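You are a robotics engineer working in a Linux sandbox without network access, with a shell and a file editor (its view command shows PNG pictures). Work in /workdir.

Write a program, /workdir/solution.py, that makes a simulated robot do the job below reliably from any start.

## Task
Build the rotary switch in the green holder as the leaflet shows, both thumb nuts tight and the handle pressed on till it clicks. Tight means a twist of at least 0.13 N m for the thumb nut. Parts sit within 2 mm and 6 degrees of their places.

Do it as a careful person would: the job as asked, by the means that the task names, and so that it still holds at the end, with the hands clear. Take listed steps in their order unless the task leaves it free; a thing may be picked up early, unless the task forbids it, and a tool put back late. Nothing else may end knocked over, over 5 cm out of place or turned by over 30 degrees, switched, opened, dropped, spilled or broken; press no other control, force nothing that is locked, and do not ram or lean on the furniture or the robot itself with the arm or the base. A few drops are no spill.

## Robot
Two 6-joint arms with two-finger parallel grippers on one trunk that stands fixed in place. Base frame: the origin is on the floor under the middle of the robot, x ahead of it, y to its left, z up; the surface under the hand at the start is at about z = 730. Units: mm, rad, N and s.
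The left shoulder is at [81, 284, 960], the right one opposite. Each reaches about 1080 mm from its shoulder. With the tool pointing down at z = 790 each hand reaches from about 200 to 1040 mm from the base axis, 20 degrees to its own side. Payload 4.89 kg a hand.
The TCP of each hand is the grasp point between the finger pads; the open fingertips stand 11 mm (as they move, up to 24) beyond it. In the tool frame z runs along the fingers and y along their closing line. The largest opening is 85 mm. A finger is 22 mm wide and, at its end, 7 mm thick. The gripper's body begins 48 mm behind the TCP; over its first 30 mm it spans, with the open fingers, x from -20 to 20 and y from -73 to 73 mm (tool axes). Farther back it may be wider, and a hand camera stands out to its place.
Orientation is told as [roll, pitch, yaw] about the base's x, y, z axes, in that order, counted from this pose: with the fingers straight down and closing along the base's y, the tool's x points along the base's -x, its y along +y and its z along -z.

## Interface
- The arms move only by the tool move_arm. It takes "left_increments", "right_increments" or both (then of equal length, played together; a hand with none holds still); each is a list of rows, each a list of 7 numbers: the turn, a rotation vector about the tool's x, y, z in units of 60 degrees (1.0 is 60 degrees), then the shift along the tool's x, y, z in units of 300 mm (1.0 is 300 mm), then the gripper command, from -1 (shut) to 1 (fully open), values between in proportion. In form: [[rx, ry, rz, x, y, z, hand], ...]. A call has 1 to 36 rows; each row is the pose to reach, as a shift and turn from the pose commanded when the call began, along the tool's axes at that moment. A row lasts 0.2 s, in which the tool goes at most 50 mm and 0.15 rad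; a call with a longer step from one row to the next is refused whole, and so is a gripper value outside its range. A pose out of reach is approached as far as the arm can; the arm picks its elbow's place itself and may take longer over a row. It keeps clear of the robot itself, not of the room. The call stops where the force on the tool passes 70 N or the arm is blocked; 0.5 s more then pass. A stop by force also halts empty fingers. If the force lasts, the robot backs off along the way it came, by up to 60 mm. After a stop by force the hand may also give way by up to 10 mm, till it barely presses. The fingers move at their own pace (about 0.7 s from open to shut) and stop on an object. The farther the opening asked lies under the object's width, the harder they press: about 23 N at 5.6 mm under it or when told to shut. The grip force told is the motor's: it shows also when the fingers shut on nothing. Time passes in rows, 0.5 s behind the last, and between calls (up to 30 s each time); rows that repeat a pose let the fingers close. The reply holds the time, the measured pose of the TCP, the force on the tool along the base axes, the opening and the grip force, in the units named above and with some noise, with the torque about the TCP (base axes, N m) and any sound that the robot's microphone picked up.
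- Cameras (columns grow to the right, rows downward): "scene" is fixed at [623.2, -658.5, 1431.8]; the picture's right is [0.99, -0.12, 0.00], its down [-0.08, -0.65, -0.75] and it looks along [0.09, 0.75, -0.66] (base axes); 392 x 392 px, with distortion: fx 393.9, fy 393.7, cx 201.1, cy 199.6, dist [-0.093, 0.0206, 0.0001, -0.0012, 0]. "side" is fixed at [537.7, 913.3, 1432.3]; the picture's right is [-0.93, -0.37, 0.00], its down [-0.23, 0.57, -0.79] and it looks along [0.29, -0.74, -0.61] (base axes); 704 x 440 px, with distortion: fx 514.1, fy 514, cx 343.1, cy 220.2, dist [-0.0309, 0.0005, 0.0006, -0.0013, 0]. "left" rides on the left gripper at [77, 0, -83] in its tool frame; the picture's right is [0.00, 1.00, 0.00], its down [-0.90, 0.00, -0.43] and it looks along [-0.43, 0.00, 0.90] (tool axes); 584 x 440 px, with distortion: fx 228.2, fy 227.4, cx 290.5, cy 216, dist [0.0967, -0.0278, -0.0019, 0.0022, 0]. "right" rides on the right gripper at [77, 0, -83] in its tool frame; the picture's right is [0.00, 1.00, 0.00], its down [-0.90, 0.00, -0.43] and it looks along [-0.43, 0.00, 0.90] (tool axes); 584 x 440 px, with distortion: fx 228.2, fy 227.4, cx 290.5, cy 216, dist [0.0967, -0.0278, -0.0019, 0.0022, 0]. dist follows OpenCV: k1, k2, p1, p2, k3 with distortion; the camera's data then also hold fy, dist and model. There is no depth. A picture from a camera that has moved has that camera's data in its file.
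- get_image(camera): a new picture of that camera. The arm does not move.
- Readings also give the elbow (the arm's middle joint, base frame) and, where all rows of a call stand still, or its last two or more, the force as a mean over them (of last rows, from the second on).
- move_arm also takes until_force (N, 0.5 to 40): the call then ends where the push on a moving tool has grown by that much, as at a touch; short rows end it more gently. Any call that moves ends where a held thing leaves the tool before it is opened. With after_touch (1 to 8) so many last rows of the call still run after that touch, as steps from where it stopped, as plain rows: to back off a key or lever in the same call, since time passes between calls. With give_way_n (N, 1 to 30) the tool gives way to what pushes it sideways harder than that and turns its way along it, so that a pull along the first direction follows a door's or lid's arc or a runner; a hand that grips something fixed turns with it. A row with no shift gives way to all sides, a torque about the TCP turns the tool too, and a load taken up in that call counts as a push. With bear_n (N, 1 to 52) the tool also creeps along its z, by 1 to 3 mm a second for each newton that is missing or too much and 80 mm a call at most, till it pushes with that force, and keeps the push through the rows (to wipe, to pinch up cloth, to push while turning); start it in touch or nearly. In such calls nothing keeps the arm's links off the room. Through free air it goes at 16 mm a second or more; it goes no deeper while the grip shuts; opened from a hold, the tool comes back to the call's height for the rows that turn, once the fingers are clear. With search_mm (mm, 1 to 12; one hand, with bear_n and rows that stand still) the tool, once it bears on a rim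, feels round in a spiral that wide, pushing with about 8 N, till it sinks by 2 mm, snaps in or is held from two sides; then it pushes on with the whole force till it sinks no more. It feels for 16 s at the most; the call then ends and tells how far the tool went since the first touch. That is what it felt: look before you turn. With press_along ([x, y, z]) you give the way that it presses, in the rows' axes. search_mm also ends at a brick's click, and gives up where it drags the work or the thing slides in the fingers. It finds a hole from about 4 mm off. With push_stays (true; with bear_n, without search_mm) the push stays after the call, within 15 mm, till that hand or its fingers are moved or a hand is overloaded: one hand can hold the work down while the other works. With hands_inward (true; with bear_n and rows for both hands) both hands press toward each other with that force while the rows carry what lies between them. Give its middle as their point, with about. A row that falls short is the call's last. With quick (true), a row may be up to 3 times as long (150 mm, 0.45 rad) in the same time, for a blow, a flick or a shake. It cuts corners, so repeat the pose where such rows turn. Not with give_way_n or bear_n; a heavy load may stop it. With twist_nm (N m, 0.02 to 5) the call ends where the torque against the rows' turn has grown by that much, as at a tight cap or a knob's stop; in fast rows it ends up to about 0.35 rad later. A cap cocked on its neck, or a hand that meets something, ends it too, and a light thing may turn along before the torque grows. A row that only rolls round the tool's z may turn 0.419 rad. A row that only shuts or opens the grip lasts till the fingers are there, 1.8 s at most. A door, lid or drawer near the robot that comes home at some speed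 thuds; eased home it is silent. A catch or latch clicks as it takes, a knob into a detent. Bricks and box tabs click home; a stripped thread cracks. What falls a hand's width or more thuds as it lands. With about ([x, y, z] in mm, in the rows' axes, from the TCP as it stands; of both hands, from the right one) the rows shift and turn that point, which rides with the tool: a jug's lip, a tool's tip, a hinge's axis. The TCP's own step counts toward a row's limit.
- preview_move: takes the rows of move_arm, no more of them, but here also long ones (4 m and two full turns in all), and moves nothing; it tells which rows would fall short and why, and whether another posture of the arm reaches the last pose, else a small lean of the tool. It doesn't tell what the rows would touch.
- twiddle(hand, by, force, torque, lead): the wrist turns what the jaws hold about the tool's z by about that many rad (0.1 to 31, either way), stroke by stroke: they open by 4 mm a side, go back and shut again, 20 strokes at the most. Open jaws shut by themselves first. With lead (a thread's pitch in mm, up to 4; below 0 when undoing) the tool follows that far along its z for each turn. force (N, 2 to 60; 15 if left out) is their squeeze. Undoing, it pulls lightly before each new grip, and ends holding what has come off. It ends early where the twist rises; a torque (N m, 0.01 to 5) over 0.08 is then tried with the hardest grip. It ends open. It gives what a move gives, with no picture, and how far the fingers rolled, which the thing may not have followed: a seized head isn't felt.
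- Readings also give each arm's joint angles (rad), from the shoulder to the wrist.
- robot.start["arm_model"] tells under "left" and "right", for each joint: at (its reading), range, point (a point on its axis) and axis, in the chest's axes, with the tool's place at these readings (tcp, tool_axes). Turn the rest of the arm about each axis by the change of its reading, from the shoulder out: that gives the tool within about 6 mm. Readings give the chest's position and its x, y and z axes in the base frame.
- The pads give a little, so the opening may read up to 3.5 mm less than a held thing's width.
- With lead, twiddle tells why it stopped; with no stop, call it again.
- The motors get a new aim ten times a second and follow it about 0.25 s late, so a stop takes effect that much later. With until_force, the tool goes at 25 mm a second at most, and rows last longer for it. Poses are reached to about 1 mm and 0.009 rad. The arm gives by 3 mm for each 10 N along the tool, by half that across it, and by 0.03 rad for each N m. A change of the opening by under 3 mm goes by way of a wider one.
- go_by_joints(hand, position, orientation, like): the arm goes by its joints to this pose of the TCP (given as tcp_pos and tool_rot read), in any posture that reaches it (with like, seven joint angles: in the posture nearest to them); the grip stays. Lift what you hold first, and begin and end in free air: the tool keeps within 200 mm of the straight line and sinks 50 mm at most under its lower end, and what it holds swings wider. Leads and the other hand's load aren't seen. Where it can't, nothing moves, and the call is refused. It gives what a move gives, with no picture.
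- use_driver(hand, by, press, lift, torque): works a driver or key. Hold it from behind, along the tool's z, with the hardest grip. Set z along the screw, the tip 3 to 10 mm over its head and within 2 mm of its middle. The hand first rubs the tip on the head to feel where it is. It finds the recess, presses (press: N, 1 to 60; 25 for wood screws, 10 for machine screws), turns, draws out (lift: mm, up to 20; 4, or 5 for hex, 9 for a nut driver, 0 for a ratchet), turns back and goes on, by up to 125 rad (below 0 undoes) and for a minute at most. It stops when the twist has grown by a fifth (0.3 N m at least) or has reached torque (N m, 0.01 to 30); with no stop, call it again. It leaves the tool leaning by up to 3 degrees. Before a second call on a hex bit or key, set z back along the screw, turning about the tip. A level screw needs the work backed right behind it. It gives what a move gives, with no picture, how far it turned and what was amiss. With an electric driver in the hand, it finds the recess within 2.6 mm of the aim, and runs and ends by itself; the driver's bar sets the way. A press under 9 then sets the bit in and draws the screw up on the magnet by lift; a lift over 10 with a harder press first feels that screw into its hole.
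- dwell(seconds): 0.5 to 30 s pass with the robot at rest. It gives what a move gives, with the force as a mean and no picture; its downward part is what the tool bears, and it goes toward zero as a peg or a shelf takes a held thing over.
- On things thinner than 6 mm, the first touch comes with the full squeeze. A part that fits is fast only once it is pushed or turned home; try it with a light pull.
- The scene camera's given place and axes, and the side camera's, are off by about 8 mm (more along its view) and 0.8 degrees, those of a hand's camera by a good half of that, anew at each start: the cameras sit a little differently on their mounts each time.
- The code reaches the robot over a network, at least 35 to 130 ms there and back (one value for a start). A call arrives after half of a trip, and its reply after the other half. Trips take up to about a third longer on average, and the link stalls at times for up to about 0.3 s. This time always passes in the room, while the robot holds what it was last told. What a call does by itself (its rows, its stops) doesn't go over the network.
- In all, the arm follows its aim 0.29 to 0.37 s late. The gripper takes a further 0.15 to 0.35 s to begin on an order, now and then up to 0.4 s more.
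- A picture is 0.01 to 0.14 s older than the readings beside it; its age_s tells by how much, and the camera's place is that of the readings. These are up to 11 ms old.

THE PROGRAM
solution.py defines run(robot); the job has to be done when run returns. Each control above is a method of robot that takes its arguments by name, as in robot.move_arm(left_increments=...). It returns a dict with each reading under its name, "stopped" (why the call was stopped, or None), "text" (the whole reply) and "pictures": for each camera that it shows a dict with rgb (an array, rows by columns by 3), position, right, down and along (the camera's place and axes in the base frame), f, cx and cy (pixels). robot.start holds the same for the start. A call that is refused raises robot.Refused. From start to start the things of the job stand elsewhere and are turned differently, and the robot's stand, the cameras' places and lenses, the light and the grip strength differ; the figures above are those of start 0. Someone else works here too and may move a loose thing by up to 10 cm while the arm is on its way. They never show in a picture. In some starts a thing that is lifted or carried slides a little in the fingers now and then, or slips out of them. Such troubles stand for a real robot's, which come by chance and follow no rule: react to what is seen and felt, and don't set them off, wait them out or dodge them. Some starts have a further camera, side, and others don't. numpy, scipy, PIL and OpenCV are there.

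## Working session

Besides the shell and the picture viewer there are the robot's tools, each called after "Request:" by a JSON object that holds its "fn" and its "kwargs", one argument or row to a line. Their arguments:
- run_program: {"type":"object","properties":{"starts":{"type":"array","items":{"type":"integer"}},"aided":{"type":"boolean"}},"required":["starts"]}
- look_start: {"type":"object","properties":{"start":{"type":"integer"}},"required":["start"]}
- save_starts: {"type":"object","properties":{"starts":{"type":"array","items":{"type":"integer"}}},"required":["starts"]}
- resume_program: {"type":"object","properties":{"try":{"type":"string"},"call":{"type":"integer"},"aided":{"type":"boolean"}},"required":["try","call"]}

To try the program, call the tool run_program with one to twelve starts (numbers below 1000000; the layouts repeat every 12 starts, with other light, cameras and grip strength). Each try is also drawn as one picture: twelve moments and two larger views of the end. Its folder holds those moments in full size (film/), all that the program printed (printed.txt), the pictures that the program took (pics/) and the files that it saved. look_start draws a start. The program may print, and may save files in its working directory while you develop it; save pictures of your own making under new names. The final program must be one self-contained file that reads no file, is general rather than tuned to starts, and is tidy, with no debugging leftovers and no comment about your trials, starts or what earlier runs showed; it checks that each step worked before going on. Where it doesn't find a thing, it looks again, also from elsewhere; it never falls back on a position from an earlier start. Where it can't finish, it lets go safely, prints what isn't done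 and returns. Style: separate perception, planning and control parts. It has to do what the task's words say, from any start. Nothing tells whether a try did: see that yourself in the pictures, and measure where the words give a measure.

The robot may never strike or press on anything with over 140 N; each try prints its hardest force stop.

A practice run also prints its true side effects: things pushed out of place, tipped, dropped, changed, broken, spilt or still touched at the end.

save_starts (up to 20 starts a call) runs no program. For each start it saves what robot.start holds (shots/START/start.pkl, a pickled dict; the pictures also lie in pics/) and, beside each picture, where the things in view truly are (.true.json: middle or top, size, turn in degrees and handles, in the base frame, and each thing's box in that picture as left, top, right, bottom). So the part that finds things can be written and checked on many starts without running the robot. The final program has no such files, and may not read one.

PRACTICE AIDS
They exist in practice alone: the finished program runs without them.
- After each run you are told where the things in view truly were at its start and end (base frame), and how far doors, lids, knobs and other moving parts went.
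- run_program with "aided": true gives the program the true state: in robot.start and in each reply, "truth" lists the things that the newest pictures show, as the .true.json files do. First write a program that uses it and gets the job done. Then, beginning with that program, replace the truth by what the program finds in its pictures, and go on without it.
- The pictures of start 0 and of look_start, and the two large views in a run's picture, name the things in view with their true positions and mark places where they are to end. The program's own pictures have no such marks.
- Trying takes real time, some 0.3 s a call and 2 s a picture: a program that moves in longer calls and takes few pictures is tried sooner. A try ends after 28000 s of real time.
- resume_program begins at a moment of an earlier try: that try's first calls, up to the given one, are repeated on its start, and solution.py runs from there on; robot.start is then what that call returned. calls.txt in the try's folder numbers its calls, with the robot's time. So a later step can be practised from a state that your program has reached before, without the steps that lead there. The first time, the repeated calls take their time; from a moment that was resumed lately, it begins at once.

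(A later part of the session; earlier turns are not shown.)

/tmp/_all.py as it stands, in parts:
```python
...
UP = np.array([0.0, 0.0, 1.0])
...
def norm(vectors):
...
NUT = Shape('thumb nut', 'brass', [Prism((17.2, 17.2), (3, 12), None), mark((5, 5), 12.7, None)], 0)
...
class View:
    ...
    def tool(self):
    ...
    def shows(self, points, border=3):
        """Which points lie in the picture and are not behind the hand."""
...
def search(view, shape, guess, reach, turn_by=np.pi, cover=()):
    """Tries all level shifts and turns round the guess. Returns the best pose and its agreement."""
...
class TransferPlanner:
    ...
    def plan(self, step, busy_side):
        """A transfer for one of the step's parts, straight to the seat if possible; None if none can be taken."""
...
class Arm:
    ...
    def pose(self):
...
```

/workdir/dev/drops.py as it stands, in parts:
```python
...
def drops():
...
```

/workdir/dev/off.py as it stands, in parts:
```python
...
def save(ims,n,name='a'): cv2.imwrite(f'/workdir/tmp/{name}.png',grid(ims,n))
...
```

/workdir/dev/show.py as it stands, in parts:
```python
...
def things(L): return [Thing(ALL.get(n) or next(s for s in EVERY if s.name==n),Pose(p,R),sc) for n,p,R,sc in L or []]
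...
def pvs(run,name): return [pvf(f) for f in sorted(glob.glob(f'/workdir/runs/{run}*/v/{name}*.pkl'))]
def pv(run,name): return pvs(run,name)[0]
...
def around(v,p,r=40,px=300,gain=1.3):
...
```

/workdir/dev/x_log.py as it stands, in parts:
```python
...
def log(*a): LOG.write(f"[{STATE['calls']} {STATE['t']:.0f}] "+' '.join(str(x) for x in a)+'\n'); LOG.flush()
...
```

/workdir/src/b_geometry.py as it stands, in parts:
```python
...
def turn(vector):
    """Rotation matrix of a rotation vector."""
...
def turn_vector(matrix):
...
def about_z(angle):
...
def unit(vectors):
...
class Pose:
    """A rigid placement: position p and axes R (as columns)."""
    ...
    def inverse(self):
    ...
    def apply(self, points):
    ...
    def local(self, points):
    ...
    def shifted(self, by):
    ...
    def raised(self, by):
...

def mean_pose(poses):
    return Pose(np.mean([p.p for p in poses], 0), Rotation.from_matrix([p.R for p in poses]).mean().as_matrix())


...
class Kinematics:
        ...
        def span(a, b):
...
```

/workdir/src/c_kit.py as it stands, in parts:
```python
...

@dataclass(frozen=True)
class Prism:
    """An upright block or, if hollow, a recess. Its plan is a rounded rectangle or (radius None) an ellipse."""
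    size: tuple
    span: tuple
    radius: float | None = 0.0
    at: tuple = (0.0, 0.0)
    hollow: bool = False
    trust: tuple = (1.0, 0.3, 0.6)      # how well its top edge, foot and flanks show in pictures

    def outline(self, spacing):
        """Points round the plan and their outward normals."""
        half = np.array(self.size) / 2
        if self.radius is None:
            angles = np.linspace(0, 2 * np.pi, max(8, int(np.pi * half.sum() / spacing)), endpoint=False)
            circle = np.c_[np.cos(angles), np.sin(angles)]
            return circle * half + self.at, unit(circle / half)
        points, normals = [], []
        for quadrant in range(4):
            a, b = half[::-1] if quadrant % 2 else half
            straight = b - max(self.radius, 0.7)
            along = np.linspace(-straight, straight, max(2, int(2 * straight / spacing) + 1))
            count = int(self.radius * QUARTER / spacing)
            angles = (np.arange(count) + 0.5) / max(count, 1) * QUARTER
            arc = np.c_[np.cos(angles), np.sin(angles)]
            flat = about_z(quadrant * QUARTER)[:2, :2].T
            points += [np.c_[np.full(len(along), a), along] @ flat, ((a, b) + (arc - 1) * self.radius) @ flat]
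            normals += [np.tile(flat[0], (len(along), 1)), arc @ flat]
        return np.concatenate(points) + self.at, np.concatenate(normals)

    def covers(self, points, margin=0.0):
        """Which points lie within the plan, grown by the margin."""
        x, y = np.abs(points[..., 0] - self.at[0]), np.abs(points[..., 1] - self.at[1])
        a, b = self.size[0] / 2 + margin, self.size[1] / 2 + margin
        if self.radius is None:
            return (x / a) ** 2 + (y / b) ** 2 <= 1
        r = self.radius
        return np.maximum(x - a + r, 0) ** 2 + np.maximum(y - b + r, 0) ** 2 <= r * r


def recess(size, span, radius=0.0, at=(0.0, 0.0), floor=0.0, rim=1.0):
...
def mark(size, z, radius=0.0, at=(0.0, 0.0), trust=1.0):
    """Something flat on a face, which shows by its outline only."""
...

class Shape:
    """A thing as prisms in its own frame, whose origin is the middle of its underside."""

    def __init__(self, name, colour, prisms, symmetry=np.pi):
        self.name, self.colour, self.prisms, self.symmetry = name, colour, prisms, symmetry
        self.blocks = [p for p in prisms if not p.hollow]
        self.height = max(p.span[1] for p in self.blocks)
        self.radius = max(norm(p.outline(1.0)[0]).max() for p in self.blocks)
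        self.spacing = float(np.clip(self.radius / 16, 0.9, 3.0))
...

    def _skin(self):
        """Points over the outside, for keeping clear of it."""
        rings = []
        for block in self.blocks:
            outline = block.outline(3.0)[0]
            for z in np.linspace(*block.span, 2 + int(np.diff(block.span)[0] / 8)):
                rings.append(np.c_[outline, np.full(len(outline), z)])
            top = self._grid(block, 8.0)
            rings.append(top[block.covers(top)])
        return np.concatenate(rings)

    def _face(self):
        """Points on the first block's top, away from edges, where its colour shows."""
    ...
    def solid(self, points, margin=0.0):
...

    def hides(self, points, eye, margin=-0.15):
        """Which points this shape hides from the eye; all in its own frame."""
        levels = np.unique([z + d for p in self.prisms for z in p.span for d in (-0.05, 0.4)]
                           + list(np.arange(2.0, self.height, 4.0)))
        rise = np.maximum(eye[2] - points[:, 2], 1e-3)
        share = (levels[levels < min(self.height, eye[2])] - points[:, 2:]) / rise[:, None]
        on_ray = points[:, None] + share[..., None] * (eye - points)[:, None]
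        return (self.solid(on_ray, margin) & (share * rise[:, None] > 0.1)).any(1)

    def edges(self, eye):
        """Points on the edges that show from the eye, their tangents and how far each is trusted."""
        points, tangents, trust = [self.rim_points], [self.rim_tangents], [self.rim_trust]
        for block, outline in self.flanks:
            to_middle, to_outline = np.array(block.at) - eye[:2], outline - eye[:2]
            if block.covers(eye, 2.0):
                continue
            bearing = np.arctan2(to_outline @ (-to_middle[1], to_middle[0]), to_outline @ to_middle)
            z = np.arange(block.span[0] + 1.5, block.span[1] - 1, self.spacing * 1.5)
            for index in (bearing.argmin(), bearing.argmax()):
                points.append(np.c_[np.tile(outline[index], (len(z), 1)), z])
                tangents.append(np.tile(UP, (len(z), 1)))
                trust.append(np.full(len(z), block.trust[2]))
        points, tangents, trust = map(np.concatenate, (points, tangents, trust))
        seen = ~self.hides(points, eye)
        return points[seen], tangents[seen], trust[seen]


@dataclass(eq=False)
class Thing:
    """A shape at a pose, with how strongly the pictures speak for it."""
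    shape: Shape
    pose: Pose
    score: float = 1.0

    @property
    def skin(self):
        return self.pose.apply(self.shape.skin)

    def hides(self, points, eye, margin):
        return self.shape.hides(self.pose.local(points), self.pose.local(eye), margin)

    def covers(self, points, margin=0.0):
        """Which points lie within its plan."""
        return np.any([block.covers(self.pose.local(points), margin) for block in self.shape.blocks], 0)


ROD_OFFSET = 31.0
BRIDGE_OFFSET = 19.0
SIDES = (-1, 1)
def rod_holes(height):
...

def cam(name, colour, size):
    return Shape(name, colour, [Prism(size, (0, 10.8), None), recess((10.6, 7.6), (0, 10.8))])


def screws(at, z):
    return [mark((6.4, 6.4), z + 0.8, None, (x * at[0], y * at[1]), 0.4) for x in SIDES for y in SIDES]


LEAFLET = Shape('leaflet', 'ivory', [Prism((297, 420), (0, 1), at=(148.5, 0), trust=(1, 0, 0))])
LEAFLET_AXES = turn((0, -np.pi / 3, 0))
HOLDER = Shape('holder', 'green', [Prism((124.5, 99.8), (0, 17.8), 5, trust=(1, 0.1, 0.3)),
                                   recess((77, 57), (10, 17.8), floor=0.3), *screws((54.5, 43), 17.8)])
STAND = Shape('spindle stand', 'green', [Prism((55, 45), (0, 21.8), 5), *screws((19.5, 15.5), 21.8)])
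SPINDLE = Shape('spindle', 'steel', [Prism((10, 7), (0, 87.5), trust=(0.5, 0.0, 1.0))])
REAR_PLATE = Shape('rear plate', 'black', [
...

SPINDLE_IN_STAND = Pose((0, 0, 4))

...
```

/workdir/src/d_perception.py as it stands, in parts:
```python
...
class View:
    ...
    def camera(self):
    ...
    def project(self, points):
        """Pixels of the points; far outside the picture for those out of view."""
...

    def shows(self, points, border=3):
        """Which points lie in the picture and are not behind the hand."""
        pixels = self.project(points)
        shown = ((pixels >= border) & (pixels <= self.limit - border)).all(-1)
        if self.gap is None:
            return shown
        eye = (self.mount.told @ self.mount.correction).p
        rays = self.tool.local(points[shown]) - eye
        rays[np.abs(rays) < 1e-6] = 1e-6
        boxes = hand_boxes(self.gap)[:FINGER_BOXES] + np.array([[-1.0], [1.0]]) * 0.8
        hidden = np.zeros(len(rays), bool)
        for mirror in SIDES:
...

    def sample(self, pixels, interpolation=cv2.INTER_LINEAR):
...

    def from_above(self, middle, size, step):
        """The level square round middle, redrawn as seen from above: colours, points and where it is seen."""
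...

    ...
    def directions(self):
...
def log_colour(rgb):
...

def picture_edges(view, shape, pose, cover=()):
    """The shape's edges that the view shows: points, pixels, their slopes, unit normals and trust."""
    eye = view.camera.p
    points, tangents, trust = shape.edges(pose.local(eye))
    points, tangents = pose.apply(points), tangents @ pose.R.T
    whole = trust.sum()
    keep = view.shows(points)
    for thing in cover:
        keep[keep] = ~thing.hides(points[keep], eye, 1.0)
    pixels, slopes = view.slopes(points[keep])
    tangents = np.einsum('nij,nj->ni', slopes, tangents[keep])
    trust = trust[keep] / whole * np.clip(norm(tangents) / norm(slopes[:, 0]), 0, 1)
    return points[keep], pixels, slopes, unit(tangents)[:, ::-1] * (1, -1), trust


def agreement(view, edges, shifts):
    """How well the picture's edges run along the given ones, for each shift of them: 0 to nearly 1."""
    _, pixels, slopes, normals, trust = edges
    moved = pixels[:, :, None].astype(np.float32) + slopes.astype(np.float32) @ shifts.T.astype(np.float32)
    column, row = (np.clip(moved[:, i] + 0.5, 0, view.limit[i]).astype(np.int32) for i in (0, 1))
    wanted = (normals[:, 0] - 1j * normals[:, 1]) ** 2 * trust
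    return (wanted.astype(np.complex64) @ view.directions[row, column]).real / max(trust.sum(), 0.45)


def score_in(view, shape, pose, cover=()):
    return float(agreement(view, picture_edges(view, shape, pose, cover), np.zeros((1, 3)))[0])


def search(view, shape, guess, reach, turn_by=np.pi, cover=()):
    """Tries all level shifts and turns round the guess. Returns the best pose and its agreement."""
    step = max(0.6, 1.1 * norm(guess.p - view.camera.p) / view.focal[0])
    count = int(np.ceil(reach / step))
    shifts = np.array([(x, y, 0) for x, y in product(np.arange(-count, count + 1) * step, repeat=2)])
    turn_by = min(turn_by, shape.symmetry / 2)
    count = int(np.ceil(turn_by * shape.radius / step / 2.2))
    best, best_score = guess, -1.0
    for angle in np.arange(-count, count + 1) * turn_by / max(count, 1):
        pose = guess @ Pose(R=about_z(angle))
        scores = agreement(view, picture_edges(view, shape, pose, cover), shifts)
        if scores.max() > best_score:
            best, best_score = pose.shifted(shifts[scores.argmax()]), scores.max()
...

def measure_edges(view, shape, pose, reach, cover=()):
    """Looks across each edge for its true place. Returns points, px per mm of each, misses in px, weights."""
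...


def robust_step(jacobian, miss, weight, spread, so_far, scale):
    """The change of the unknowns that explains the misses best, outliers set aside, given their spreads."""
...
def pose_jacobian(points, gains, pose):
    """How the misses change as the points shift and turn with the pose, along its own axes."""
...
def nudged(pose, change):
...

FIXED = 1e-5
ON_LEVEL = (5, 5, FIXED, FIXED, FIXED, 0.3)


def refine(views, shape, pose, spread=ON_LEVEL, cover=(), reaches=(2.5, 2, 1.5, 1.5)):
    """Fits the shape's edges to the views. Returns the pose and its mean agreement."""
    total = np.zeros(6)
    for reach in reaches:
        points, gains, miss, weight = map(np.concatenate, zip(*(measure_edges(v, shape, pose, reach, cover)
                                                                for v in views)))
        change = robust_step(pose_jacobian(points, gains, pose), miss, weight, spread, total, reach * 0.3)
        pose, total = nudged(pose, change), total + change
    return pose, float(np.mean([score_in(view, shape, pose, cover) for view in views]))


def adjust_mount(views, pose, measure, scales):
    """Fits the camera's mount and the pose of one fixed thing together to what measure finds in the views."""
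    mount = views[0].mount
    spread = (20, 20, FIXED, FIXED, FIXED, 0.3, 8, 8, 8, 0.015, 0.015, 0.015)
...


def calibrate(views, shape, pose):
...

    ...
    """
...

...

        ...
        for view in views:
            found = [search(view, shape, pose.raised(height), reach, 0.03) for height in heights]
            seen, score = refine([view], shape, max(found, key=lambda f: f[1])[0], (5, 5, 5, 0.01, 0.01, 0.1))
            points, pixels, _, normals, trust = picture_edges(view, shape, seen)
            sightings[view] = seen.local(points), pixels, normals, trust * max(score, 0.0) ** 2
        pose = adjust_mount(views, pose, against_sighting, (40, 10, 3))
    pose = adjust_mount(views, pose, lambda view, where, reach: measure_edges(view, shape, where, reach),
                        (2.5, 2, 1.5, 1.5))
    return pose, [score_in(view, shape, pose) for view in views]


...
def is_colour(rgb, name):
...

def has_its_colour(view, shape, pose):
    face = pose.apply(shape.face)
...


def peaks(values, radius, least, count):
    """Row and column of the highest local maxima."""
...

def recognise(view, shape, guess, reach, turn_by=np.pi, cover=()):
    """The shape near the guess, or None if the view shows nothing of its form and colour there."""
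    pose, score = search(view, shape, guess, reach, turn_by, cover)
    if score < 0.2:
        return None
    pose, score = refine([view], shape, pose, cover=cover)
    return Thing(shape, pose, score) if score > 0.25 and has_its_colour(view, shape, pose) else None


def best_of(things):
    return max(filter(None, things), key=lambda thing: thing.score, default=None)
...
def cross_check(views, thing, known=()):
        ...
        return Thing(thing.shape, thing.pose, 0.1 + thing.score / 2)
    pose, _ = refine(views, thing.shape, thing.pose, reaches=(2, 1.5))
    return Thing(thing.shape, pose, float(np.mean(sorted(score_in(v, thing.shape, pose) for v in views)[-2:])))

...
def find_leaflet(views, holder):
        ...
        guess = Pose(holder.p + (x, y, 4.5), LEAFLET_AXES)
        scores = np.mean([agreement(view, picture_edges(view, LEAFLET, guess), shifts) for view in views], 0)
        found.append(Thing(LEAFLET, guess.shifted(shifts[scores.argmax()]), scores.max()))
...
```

View /workdir/tmp/a.png

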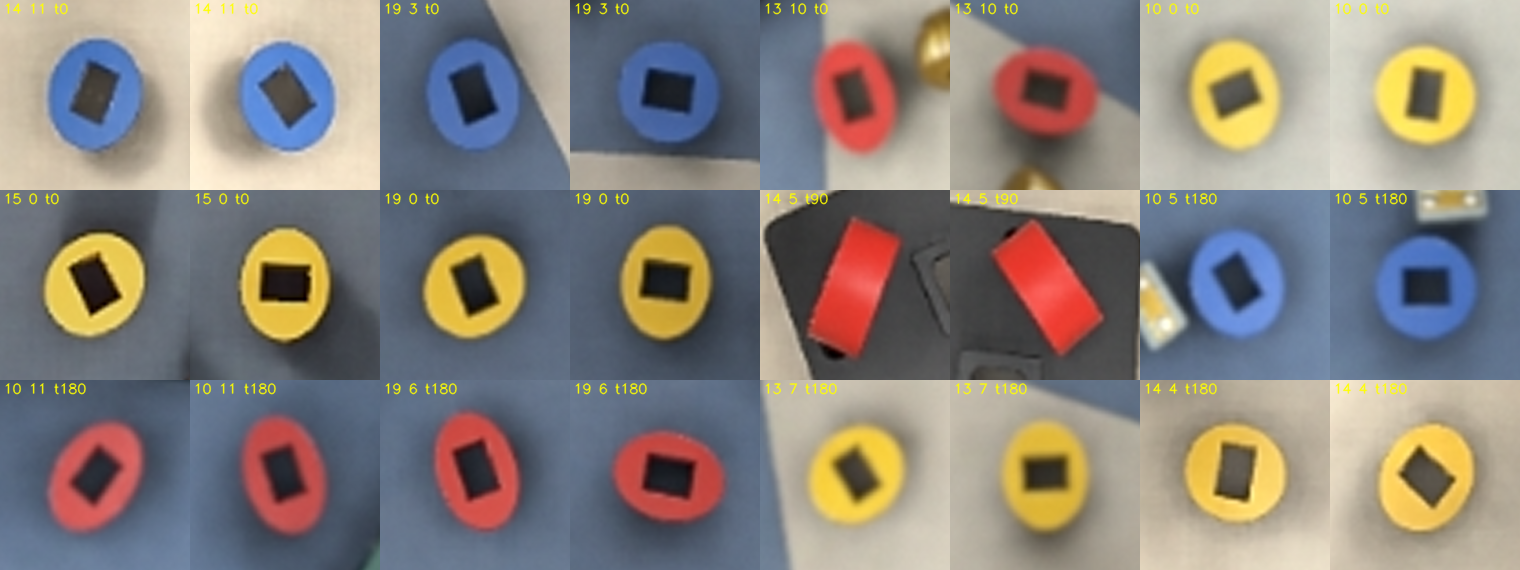

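```bash
cd /workdir; python - <<'E'
import glob,re,collections,numpy as np
np.set_printoptions(precision=2,suppress=True,linewidth=220)
H=collections.defaultdict(list); P=collections.defaultdict(list)
for f in glob.glob('runs/01[678]*/log.txt'):
    for l in open(f):
        m=re.search(r'HELD ([a-z ]+?)(?: \d)? \[(.*?)\] \[(.*?)\] (\S+) as is (\S+)',l)
        if m: H[m[1]].append((float(m[5]),float(m[4]),np.abs(np.array(m[2].split(),float)).max(),np.abs(np.array(m[3].split(),float)).max()))
        m=re.search(r'PLACED ([a-z ]+) \[(.*?)\] \[(.*?)\] (\S+)',l)
        if m: P[m[1]].append((float(m[4]),np.abs(np.array(m[2].split(),float)).max(),np.abs(np.array(m[3].split(),float)).max()))
for k,v in H.items():
    v=np.array(sorted(v)); print('HELD',k,len(v),'asis',v[:4,0],np.median(v[:,0]),'fit',v[:4,1],'shift',np.sort(v[:,2])[-3:],'rot',np.sort(v[:,3])[-3:])
for k,v in P.items():
    v=np.array(sorted(v)); print('PLACED',k,len(v),v[:4,0],np.median(v[:,0]),'shift',np.sort(v[:,1])[-3:],'rot',np.sort(v[:,2])[-3:])
E
grep -c search_downward runs/017*/log.txt
```

```text
HELD rear plate 11 asis [0.39 0.44 0.45 0.46] 0.48 fit [0.51 0.48 0.54 0.58] shift [0.52 0.54 0.66] rot [0.17 0.23 0.37]
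HELD spindle 10 asis [0.24 0.25 0.25 0.28] 0.32999999999999996 fit [0.27 0.28 0.28 0.28] shift [1.9  2.32 3.28] rot [1.64 1.71 2.92]
HELD deck 28 asis [0.12 0.62 0.62 0.62] 0.67 fit [0.33 0.65 0.67 0.69] shift [0.44 0.46 0.5 ] rot [0.52 0.52 2.5 ]
HELD red cam 10 asis [0.37 0.43 0.47 0.5 ] 0.505 fit [0.38 0.45 0.48 0.52] shift [0.48 0.49 1.98] rot [1.26 1.27 1.41]
HELD bridge 58 asis [0.15 0.21 0.22 0.27] 0.44 fit [0.18 0.31 0.33 0.26] shift [2.72 2.81 3.45] rot [13.79 14.71 16.78]
HELD yellow cam 9 asis [0.47 0.5  0.63 0.67] 0.69 fit [0.47 0.58 0.64 0.69] shift [0.35 0.37 0.52] rot [0.46 0.85 1.71]
HELD blue cam 8 asis [0.48 0.48 0.48 0.48] 0.48 fit [0.48 0.49 0.5  0.51] shift [0.22 0.46 0.58] rot [1.39 1.41 2.21]
HELD front plate 6 asis [0.53 0.54 0.57 0.59] 0.58 fit [0.63 0.61 0.57 0.62] shift [0.27 0.44 0.69] rot [0.41 0.42 0.69]
HELD thumb nut 11 asis [0.34 0.4  0.41 0.42] 0.45 fit [0.38 0.45 0.39 0.4 ] shift [0.25 0.31 0.63] rot [2.1  2.1  4.51]
HELD marking plate 3 asis [0.61 0.69 0.74] 0.69 fit [0.68 0.69 0.73] shift [0.04 0.21 0.42] rot [0.08 0.19 0.41]
PLACED rear plate 11 [0.51 0.56 0.56 0.58] 0.6 shift [0.85 1.01 1.09] rot [0.43 0.83 0.92]
PLACED spindle 10 [0.33 0.37 0.37 0.41] 0.495 shift [0.63 0.87 0.88] rot [0.83 0.94 1.43]
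PLACED deck 27 [0.69 0.69 0.69 0.71] 0.72 shift [1.39 1.4  1.44] rot [0.41 0.43 2.13]
PLACED red cam 9 [0.41 0.42 0.45 0.47] 0.49 shift [0.41 0.44 0.63] rot [1.29 1.31 1.31]
PLACED bridge 47 [0.1  0.21 0.27 0.29] 0.37 shift [1.11 1.12 1.23] rot [2.67 3.15 3.53]
PLACED yellow cam 9 [0.56 0.59 0.59 0.63] 0.65 shift [0.65 0.76 0.9 ] rot [0.98 1.03 1.31]
PLACED blue cam 8 [0.48 0.51 0.51 0.53] 0.535 shift [1.4  1.52 2.11] rot [0.99 1.57 1.6 ]
PLACED front plate 6 [0.55 0.58 0.61 0.61] 0.61 shift [0.7  0.92 1.27] rot [0.41 0.46 1.03]
PLACED thumb nut 9 [0.61 0.65 0.65 0.66] 0.66 shift [0.91 1.   1.29] rot [2.64 2.91 3.21]
PLACED marking plate 3 [0.74 0.77 0.79] 0.77 shift [0.26 0.85 1.18] rot [0.18 0.48 0.84]
runs/017_start24/log.txt:1
runs/017_start26/log.txt:3
runs/017_start27/log.txt:1
runs/017_start28/log.txt:7
runs/017_start31/log.txt:0
runs/017_start34/log.txt:3
```

```bash
cd /workdir/dev; cat > t_tmp.py <<'E'
from drops import *
ims=[]
for run,n,name,t,near,far in drops():
    if name=='spindle':
        for v in near[:1]: v.name=f"{n} t{t['tilt']}"; ims.append(around(v,np.array(t['centre']),100,380,1.0))
v=pv('018_start114','*drop7far'); ims.append(around(v,np.array([530,110,738.]),22,380,1.0))
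v=pv('018_start115','*drop3far'); ims.append(around(v,np.array([590,-141,738.]),30,380,1.0))
v=pvs('018_start114','*drop9far')[1]; ims.append(around(v,np.array([440,35,738.]),55,380,1.0))
v=pvs('017_start28','*thumbnut1_look_at')[0]; ims.append(around(v,[t for t in v.loose if t.shape is NUT and v.shows(t.pose.p[None])[0] and norm(t.pose.p-v.tool.p)<70][0].pose.p+UP*6,22,380,1.0))
save(ims,4)
E
python t_tmp.py
```

```text
(no output)
```

View /workdir/tmp/a.png

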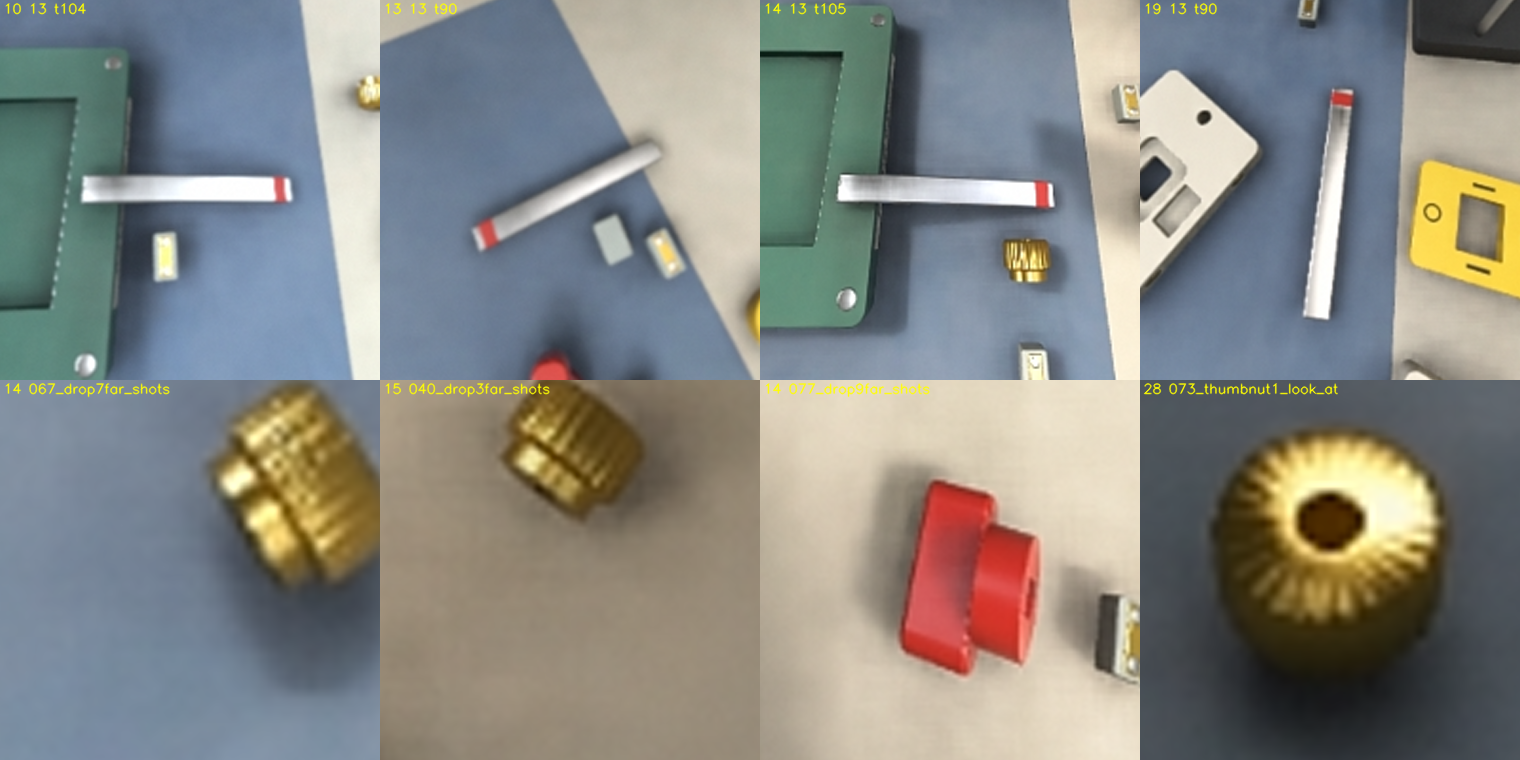

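```bash
cd /workdir; tail -12 runs/018_start115/log.txt | sed -E 's/ +/ /g' | cut -c1-330; grep -h "fell short\|out of reach\|short" runs/01[5678]*/log.txt | cut -c1-250 | head; tail -8 runs/018_start115/calls.txt | cut -c1-300
```

```text
[210 591] SEEN ('bridge', '[0.49 0.9 0. ] [-0. -0. 0.63]', 0.5)
[211 592] r _take/settle 1 p [674.2 -50.4 779. ] F [0.1 0.1 0.5] T [-0.02 -0.03 0. ] gap 31.6 0.0 
[212 595] r _take/feel 3 {'until_force': 6} p [696.8 -56.2 757.6] F [-0.2 -0.3 -0.4] T [-0.02 0.01 -0.02] gap 31.6 0.0 
[213 596] r _take/set_gap 1 p [696.7 -56.2 757.6] F [-0.7 -0.8 0.8] T [-0.01 -0.01 -0.03] gap 9.3 35.0 
[214 598] r _take/shift 3 p [697.1 -56.1 772.2] F [ 0. -0.3 0.2] T [-0.02 0. 0.03] gap 9.3 35.3 
[215 604] r build/travel 26 p [600. -86.7 780.4] F [-9.9 -7.3 40.3] T [-0.42 -0.05 -0.08] gap 9.3 35.1 
[215 604] TROUBLE the right hand did not get through (it fell short)
[215 604] RECOVER Trouble('the right hand did not get through (it fell short)')
[215 604] PUT [599.72 -95.08 730. ] yaw 90.0
[216 608] r _put_down/travel 21 p [ 599.4 -106.1 757.4] F [0.7 0.6 0.1] T [ 0.02 -0.02 0.02] gap 9.3 35.1 
[217 615] r park/travel 30 p [ 421.1 -465. 975.6] F [-0.4 0.4 0.3] T [ 0.02 0.01 -0.01] gap 84.8 0.1 
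[218 618] r park/travel 8 p [ 419.7 -468.9 1049.7] F [-0.7 0.1 -0.4] T [-0.03 -0.02 -0.01] gap 84.8 0.1 
[215 604] TROUBLE the right hand did not get through (it fell short)
[215 604]  RECOVER Trouble('the right hand did not get through (it fell short)')
211 592.4 s move_arm
212 594.7 s move_arm
213 596.2 s move_arm
214 597.5 s move_arm
215 603.5 s move_arm
216 608.5 s move_arm
217 615.2 s move_arm
218 617.5 s move_arm
```

```bash
cd /workdir; rm -rf tmp/src_v1; cp -r src tmp/src_v1; cat > dev/ed.py <<'E'
def sub(f,a,b):
    f='/workdir/src/'+f; s=open(f).read(); assert s.count(a)==1,(f,s.count(a),a); open(f,'w').write(s.replace(a,b))
def between(f,a,b,new):
    """replaces from the start of a up to (not including) b"""
    f='/workdir/src/'+f; s=open(f).read(); assert s.count(a)==1,(f,s.count(a),a); i=s.index(a); j=s.index(b,i+1) if b else len(s)
    open(f,'w').write(s[:i]+new+s[j:])
E
cd dev; python - <<'E'
from ed import *
between('b_geometry.py','    @property\n    def yaw(self):','def mean_pose','''    def spun(self, angle, pivot):
        """Turned about the upright line through the pivot."""
        spin = about_z(angle)
        return Pose(pivot + spin @ (self.p - pivot), spin @ self.R)

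    @property
    def yaw(self):
        return np.arctan2(self.R[1, 0], self.R[0, 0])

    @property
    def tilt(self):
        return np.arccos(np.clip(self.R[2, 2], -1, 1))


def distance_between(a, b):
    """The level distance between two poses."""
    return norm((a.p - b.p)[:2])


def close_to(a, b, distance, angle):
    return norm(a.p - b.p) < distance and norm(turn_vector(a.R.T @ b.R)) < angle


''')
between('c_kit.py','class Shape:','    def _skin','''@dataclass(frozen=True)
class Badge:
    """A coloured spot that tells which way up a part lies. Places are pairs of a point and its normal."""
    tint: tuple         # weights of log red, green and blue that bring its colour out
    places: tuple
    plain: tuple        # places that it could be taken for


class Shape:
    """A thing as prisms in its own frame, whose origin is the middle of its underside.

    Its tips are the turns (about x and y, in degrees) with which it may come to rest after a fall.
    """

    def __init__(self, name, colour, prisms, symmetry=np.pi, tips=(), badge=None):
        self.name, self.colour, self.prisms, self.symmetry, self.badge = name, colour, prisms, symmetry, badge
        self.attitudes = [turn(np.radians([x, y, 0])) for x, y in ((0, 0), *tips)]
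        self.blocks = [p for p in prisms if not p.hollow]
        self.height = max(p.span[1] for p in self.blocks)
        self.radius = max(norm(p.outline(1.0)[0]).max() for p in self.blocks)
        self.spacing = float(np.clip(self.radius / 16, 0.9, 3.0))
        rims = [(p, *p.outline(self.spacing), z, trust) for p in prisms
                for z, trust in zip(p.span[::-1], p.trust) if trust]
        self.rim_points = np.concatenate([np.c_[xy, np.full(len(xy), z)] for _, xy, _, z, _ in rims])
        self.rim_tangents = np.concatenate([np.c_[-n[:, 1], n[:, 0], np.zeros(len(n))] for _, _, n, _, _ in rims])
        self.rim_trust = np.concatenate([np.full(len(xy), trust) for _, xy, _, _, trust in rims])
        self.flanks = [(p, p.outline(0.4)[0]) for p in self.blocks if p.trust[2]]
        self.levels = np.unique([z for p in prisms for z in p.span] + list(np.arange(4.0, self.height, 4.0)))
        self.skin = self._skin()
        self.box = np.array([self.skin.min(0), self.skin.max(0)])
        self.middle = self.box.mean(0)
        self.face = self._face()

    def resting_poses(self, place):
        """Its pose in each attitude, with its middle over the place and its lowest point level with it."""
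        return [Pose(place - (*(axes @ self.middle)[:2], (self.skin @ axes[2]).min()), axes)
                for axes in self.attitudes]

''')
between('c_kit.py','    def hides(self, points, eye, margin=-0.15):','ROD_OFFSET = ','''    def hides(self, points, eye, margin=-0.15):
        """Which points this shape hides from the eye; all in its own frame."""
        rays, steepness = unit(eye - points), unit(eye - self.middle)[2]
        levels = np.r_[self.levels - 0.05 * np.sign(steepness), self.levels + 0.4 * np.sign(steepness)]
        lengths = (levels - points[:, 2:]) / np.where(np.abs(rays[:, 2:]) < 1e-3, 1e-3, rays[:, 2:])
        if abs(steepness) < 0.6:
            lengths = np.c_[lengths, np.tile(0.4 * 1.6 ** np.arange(9), (len(points), 1))]
        ahead = (lengths > 0.12) & (lengths < norm(eye - points)[:, None])
        return (self.solid(points[:, None] + lengths[..., None] * rays[:, None], margin) & ahead).any(1)

    def edges(self, eye, up):
        """Points on the edges that show from the eye, their tangents and how far each is trusted."""
        points, tangents, trust = [self.rim_points], [self.rim_tangents], [self.rim_trust]
        for block, outline in self.flanks:
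            to_middle, to_outline = np.array(block.at) - eye[:2], outline - eye[:2]
            if block.covers(eye, 2.0):
                continue
            bearing = np.arctan2(to_outline @ (-to_middle[1], to_middle[0]), to_outline @ to_middle)
            z = np.arange(block.span[0] + 1.5, block.span[1] - 1, self.spacing * (1.5 if up[2] > 0.8 else 1.0))
            for index in (bearing.argmin(), bearing.argmax()):
                points.append(np.c_[np.tile(outline[index], (len(z), 1)), z])
                tangents.append(np.tile(UP, (len(z), 1)))
                trust.append(np.full(len(z), block.trust[2]))
        points, tangents, trust = map(np.concatenate, (points, tangents, trust))
        if up[2] < 0.8:
            trust = np.where(points @ up > (self.skin @ up).min() + 1.5, 1.0, 0.3)
        seen = ~self.hides(points, eye)
        return points[seen], tangents[seen], trust[seen]


@dataclass(eq=False)
class Thing:
    """A shape at a pose, with how strongly the pictures speak for it."""
    shape: Shape
    pose: Pose
    score: float = 1.0

    @property
    def skin(self):
        return self.pose.apply(self.shape.skin)

    @property
    def middle(self):
        return self.pose.apply(self.shape.middle)

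    @property
    def footing(self):
        """The point under its middle that is level with its lowest point."""
        return np.array([*self.middle[:2], self.skin[:, 2].min()])

    @property
    def upright(self):
        return self.pose.tilt < 0.01

    def hides(self, points, eye, margin):
        return self.shape.hides(self.pose.local(points), self.pose.local(eye), margin)

    def covers(self, points, margin=0.0):
        """Which points lie within its plan."""
        if self.pose.tilt > 0.5:
            return norm((np.asarray(points)[..., None, :] - self.skin)[..., :2]).min(-1) < margin + 4
        return np.any([block.covers(self.pose.local(points), margin) for block in self.shape.blocks], 0)


''')
between('c_kit.py','def cam(name, colour, size):','def screws','''def cam(name, colour, size):
    return Shape(name, colour, [Prism(size, (0, 10.8), None), recess((10.6, 7.6), (0, 10.8), floor=0.02)],
                 tips=[(90, 0) if size[0] > size[1] else (0, 90)])


def sides_of(size, z):
    """The middle and the normal of each side of a block, at the given height."""
    return tuple(((x * size[0] / 2, y * size[1] / 2, z), (x, y, 0)) for x, y in ((1, 0), (-1, 0), (0, 1), (0, -1)))


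''')
between('c_kit.py',"SPINDLE = Shape(",'SPINDLE_IN_STAND','''LEANING = ((12, 0), (0, 10))
SPINDLE = Shape('spindle', 'steel', [Prism((10, 7), (0, 87.5), trust=(0.5, 0.02, 1.0))],
                tips=((90, 0), (78, 0), (102, 0), (0, 90)),
                badge=Badge((1, -0.5, -0.5), sides_of((10, 7), 83), sides_of((10, 7), 4.5)))
REAR_PLATE = Shape('rear plate', 'black', [
    Prism((76, 56), (0, 17.8), 4), recess((10.6, 7.5), (8, 17.8)),
    *[Prism((4.6, 4.6), (17.8, 80.5), None, (s * ROD_OFFSET, 0), trust=(0.2, 0, 0.7)) for s in SIDES]], tips=LEANING)
DECK = Shape('deck', 'ivory', [
    Prism((75.8, 56), (0, 14.9), 3.6), *rod_holes(14.9),
    *[recess((17, 10), (10.5, 14.9), at=(0, s * BRIDGE_OFFSET)) for s in SIDES],
    recess((26, 24.2), (10.5, 14.9), 4), recess((14.8, 12), (0, 10.5), 2)], tips=LEANING)
FRONT_PLATE = Shape('front plate', 'black', [
    Prism((76, 55.8), (0, 10.9), 4), *rod_holes(10.9),
    Prism((19.6, 16.8), (10.9, 17), trust=(0.7, 0.2, 0.3)), recess((14, 11), (0, 17), 2)], tips=LEANING)
MARKING_PLATE = Shape('marking plate', 'yellow', [Prism((40, 52), (0, 7.8), 4), recess((21, 18), (0, 7.8))],
                      tips=((15, 0), (0, 20)))
RED_CAM = cam('red cam', 'red', (23.8, 17))
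YELLOW_CAM = cam('yellow cam', 'yellow', (19, 21.8))
BLUE_CAM = cam('blue cam', 'blue', (21.8, 20))
BRIDGE = Shape('bridge', 'contact', [Prism((15.7, 9), (0, 10.6), 1), mark((13.4, 4.6), 11.3, trust=0.8),
                                     *[mark((3.6, 3.6), 11.6, None, (s * 4.8, 0), 0.3) for s in SIDES]],
               tips=((90, 0), (0, 90), (180, 0)),
               badge=Badge((0.5, 0.5, -1), (((0, 0, 11.3), UP),), (*sides_of((15.7, 9), 5.3), ((0, 0, 0), -UP))))
NUT = Shape('thumb nut', 'brass', [Prism((17.2, 17.2), (3.5, 12), None), mark((5, 5), 12.7, None),
                                   Prism((12.6, 12.6), (0, 3.5), None, trust=(0, 0.1, 0.3)),
                                   mark((5, 5), -0.1, None)], 0, tips=((90, 0), (180, 0)))
HANDLE = Shape('handle', 'red', [Prism((37, 11.2), (9.3, 25), 3.5, trust=(1, 0.2, 0.6)),
                                 Prism((25.7, 25.7), (0, 9.3), None, trust=(0.6, 0.3, 0.6))],
               tips=((112, 0), (180, 0), (0, 90)))

''')
between('d_perception.py','def picture_edges','def measure_edges','''def picture_edges(view, shape, pose, cover=()):
    """The shape's edges that the view shows: points, pixels, their slopes, unit normals and trust."""
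    points, tangents, trust = shape.edges(pose.local(view.camera.p), pose.R[2])
    points, tangents = pose.apply(points), tangents @ pose.R.T
    whole, keep = trust.sum(), view.shows(points, cover=cover)
    pixels, slopes = view.slopes(points[keep])
    tangents = np.einsum('nij,nj->ni', slopes, tangents[keep])
    trust = trust[keep] / whole * np.clip(norm(tangents) / norm(slopes[:, 0]), 0, 1)
    return points[keep], pixels, slopes, unit(tangents)[:, ::-1] * (1, -1), trust


def agreement(views, shape, pose, cover=(), shifts=np.zeros((1, 3))):
    """How well the pictures' edges run along the shape's, for each shift of it: 0 to nearly 1."""
    total, weight = 0.0, 0.0
    for view in views:
        _, pixels, slopes, normals, trust = picture_edges(view, shape, pose, cover)
        moved = pixels[:, :, None].astype(np.float32) + slopes.astype(np.float32) @ shifts.T.astype(np.float32)
        column, row = (np.clip(moved[:, i] + 0.5, 0, view.limit[i]).astype(np.int32) for i in (0, 1))
        wanted = (normals[:, 0] - 1j * normals[:, 1]) ** 2 * trust
        total, weight = total + (wanted.astype(np.complex64) @ view.directions[row, column]).real, weight + trust.sum()
    return total / max(weight, 0.45 * min(len(views), 2))


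def score_in(views, shape, pose, cover=()):
    return float(agreement(views, shape, pose, cover)[0])


def search(views, shape, guess, reach, turn_by=np.pi, cover=(), heights=(0,), pivot=None):
    """Tries all shifts and level turns round the guess. Returns the best pose and its agreement."""
    pivot = guess.apply(shape.middle) if pivot is None else pivot
    step = max(0.6, 1.1 * min(norm(pivot - view.camera.p) / view.focal[0] for view in views))
    offsets = np.arange(-np.ceil(reach / step), np.ceil(reach / step) + 1) * step
    shifts = np.array(list(product(offsets, offsets, heights)))
    if abs(guess.R[2, 2]) > 0.999:
        turn_by = min(turn_by, shape.symmetry / 2)
    count = int(np.ceil(turn_by * norm((guess.apply(shape.skin) - pivot)[:, :2]).max() / step / 2.2))
    best, best_score = guess, -1.0
    for angle in np.arange(-count, count + 1) * turn_by / max(count, 1):
        pose = guess.spun(angle, pivot)
        scores = agreement(views, shape, pose, cover, shifts)
        if scores.max() > best_score:
            best, best_score = pose.shifted(shifts[scores.argmax()]), scores.max()
    return best, best_score


''')
between('d_perception.py','    def shows(self, points, border=3):','        if self.gap is None:','''    def shows(self, points, border=3, cover=()):
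        """Which points lie in the picture and are neither behind the hand nor behind the covering things."""
        pixels = self.project(points)
        shown = ((pixels >= border) & (pixels <= self.limit - border)).all(-1)
        for thing in cover:
            shown[shown] = ~thing.hides(points[shown], self.camera.p, 1.0)
''')
sub('d_perception.py','''    def from_above(''','''    def colours_at(self, points):
        return self.sample(self.project(points)[None])[0] if len(points) else np.zeros((0, 3))

    def from_above(''')
between('d_perception.py','FIXED = 1e-5','def adjust_mount','''FIXED = 1e-5
ON_LEVEL = (5, 5, FIXED, FIXED, FIXED, 0.3)
ANY_WAY = (5, 5, 5, 0.2, 0.2, 0.3)


def refine(views, shape, pose, spread=ON_LEVEL, cover=(), reaches=(2.5, 2, 1.5, 1.5)):
    """Fits the shape's edges to the views; the spreads are along and about the base's axes."""
    total = np.zeros(6)
    for reach in reaches:
        points, gains, miss, weight = map(np.concatenate, zip(*(measure_edges(v, shape, pose, reach, cover)
                                                                for v in views)))
        middle = Pose(pose.apply(shape.middle))
        change = robust_step(pose_jacobian(points, gains, middle), miss, weight, spread, total, reach * 0.3)
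        pose, total = nudged(middle, change) @ middle.inverse() @ pose, total + change
    return Thing(shape, pose, score_in(views, shape, pose, cover))


''')
sub('d_perception.py','''            found = [search(view, shape, pose.raised(height), reach, 0.03) for height in heights]
            seen, score = refine([view], shape, max(found, key=lambda f: f[1])[0], (5, 5, 5, 0.01, 0.01, 0.1))
            points, pixels, _, normals, trust = picture_edges(view, shape, seen)
            sightings[view] = seen.local(points), pixels, normals, trust * max(score, 0.0) ** 2
''','''            found = [search([view], shape, pose.raised(height), reach, 0.03) for height in heights]
            seen = refine([view], shape, max(found, key=lambda f: f[1])[0], (5, 5, 5, 0.01, 0.01, 0.1))
            points, pixels, _, normals, trust = picture_edges(view, shape, seen.pose)
            sightings[view] = seen.pose.local(points), pixels, normals, trust * max(seen.score, 0.0) ** 2
''')
sub('d_perception.py','[score_in(view, shape, pose) for view in views]','[score_in([view], shape, pose) for view in views]')
between('d_perception.py','def has_its_colour','def peaks','''def has_its_colour(views, thing, cover=()):
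    shape = thing.shape
    inward = 0.0 if thing.pose.tilt < 0.5 else np.diff(shape.prisms[0].span)[0] / 2
    face = thing.pose.apply(shape.face - UP * inward)
    colours = np.concatenate([view.colours_at(face[view.shows(face, cover=cover)]) for view in views])
    return len(colours) > 0.2 * len(face) and bool(is_colour(np.median(colours, 0), shape.colour))


def badge_credit(views, thing, cover=()):
    """How far the colours speak for the part lying this way up (above zero) or against it."""
    def tint(places):
        points, normals = thing.pose.apply([p for p, _ in places]), np.array([n for _, n in places]) @ thing.pose.R.T
        weights = np.concatenate([np.maximum((unit(view.camera.p - points) * normals).sum(1) - 0.3, 0)
                                  * view.shows(points, cover=cover) for view in views])
        tints = np.concatenate([log_colour(view.colours_at(points)) @ badge.tint for view in views])
        return np.average(tints, weights=weights) if weights.sum() > 0.08 else np.nan

    badge = thing.shape.badge
    return float(np.clip(np.nan_to_num(tint(badge.places) - tint(badge.plain) - 0.08), -0.1, 0.15)) if badge else 0.0


''')
between('d_perception.py','def recognise','def best_of','''def recognise(view, shape, guess, reach, turn_by=np.pi, cover=()):
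    """The shape near the guess, or None if the view shows nothing of its form and colour there."""
    pose, score = search([view], shape, guess, reach, turn_by, cover)
    if score < 0.2:
        return None
    thing = refine([view], shape, pose, cover=cover)
    return thing if thing.score > 0.25 and has_its_colour([view], thing) else None


''')
sub('d_perception.py','''    pose, _ = refine(views, thing.shape, thing.pose, reaches=(2, 1.5))
    return Thing(thing.shape, pose, float(np.mean(sorted(score_in(v, thing.shape, pose) for v in views)[-2:])))''','''    pose = refine(views, thing.shape, thing.pose, reaches=(2, 1.5)).pose
    return Thing(thing.shape, pose, float(np.mean(sorted(score_in([v], thing.shape, pose) for v in views)[-2:])))''')
sub('d_perception.py','''        scores = np.mean([agreement(view, picture_edges(view, LEAFLET, guess), shifts) for view in views], 0)''','''        scores = agreement(views, LEAFLET, guess, shifts=shifts)''')
E
grep -n "def edges" -A3 ../src/c_kit.py | head; cat lib.py
```

```text
167:    def edges(self, eye, up):
168-        """Points on the edges that show from the eye, their tangents and how far each is trusted."""
169-        points, tangents, trust = [self.rim_points], [self.rim_tangents], [self.rim_trust]
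170-        for block, outline in self.flanks:
import glob,os,sys,pickle,numpy as np
np.set_printoptions(suppress=True,precision=2,linewidth=200)
def source(): return ''.join(open(f).read() for f in sorted(glob.glob('/workdir/src/*.py')))
_s=source(); open('/tmp/_all.py','w').write(_s)
exec(compile(_s,'/tmp/_all.py','exec'))
```

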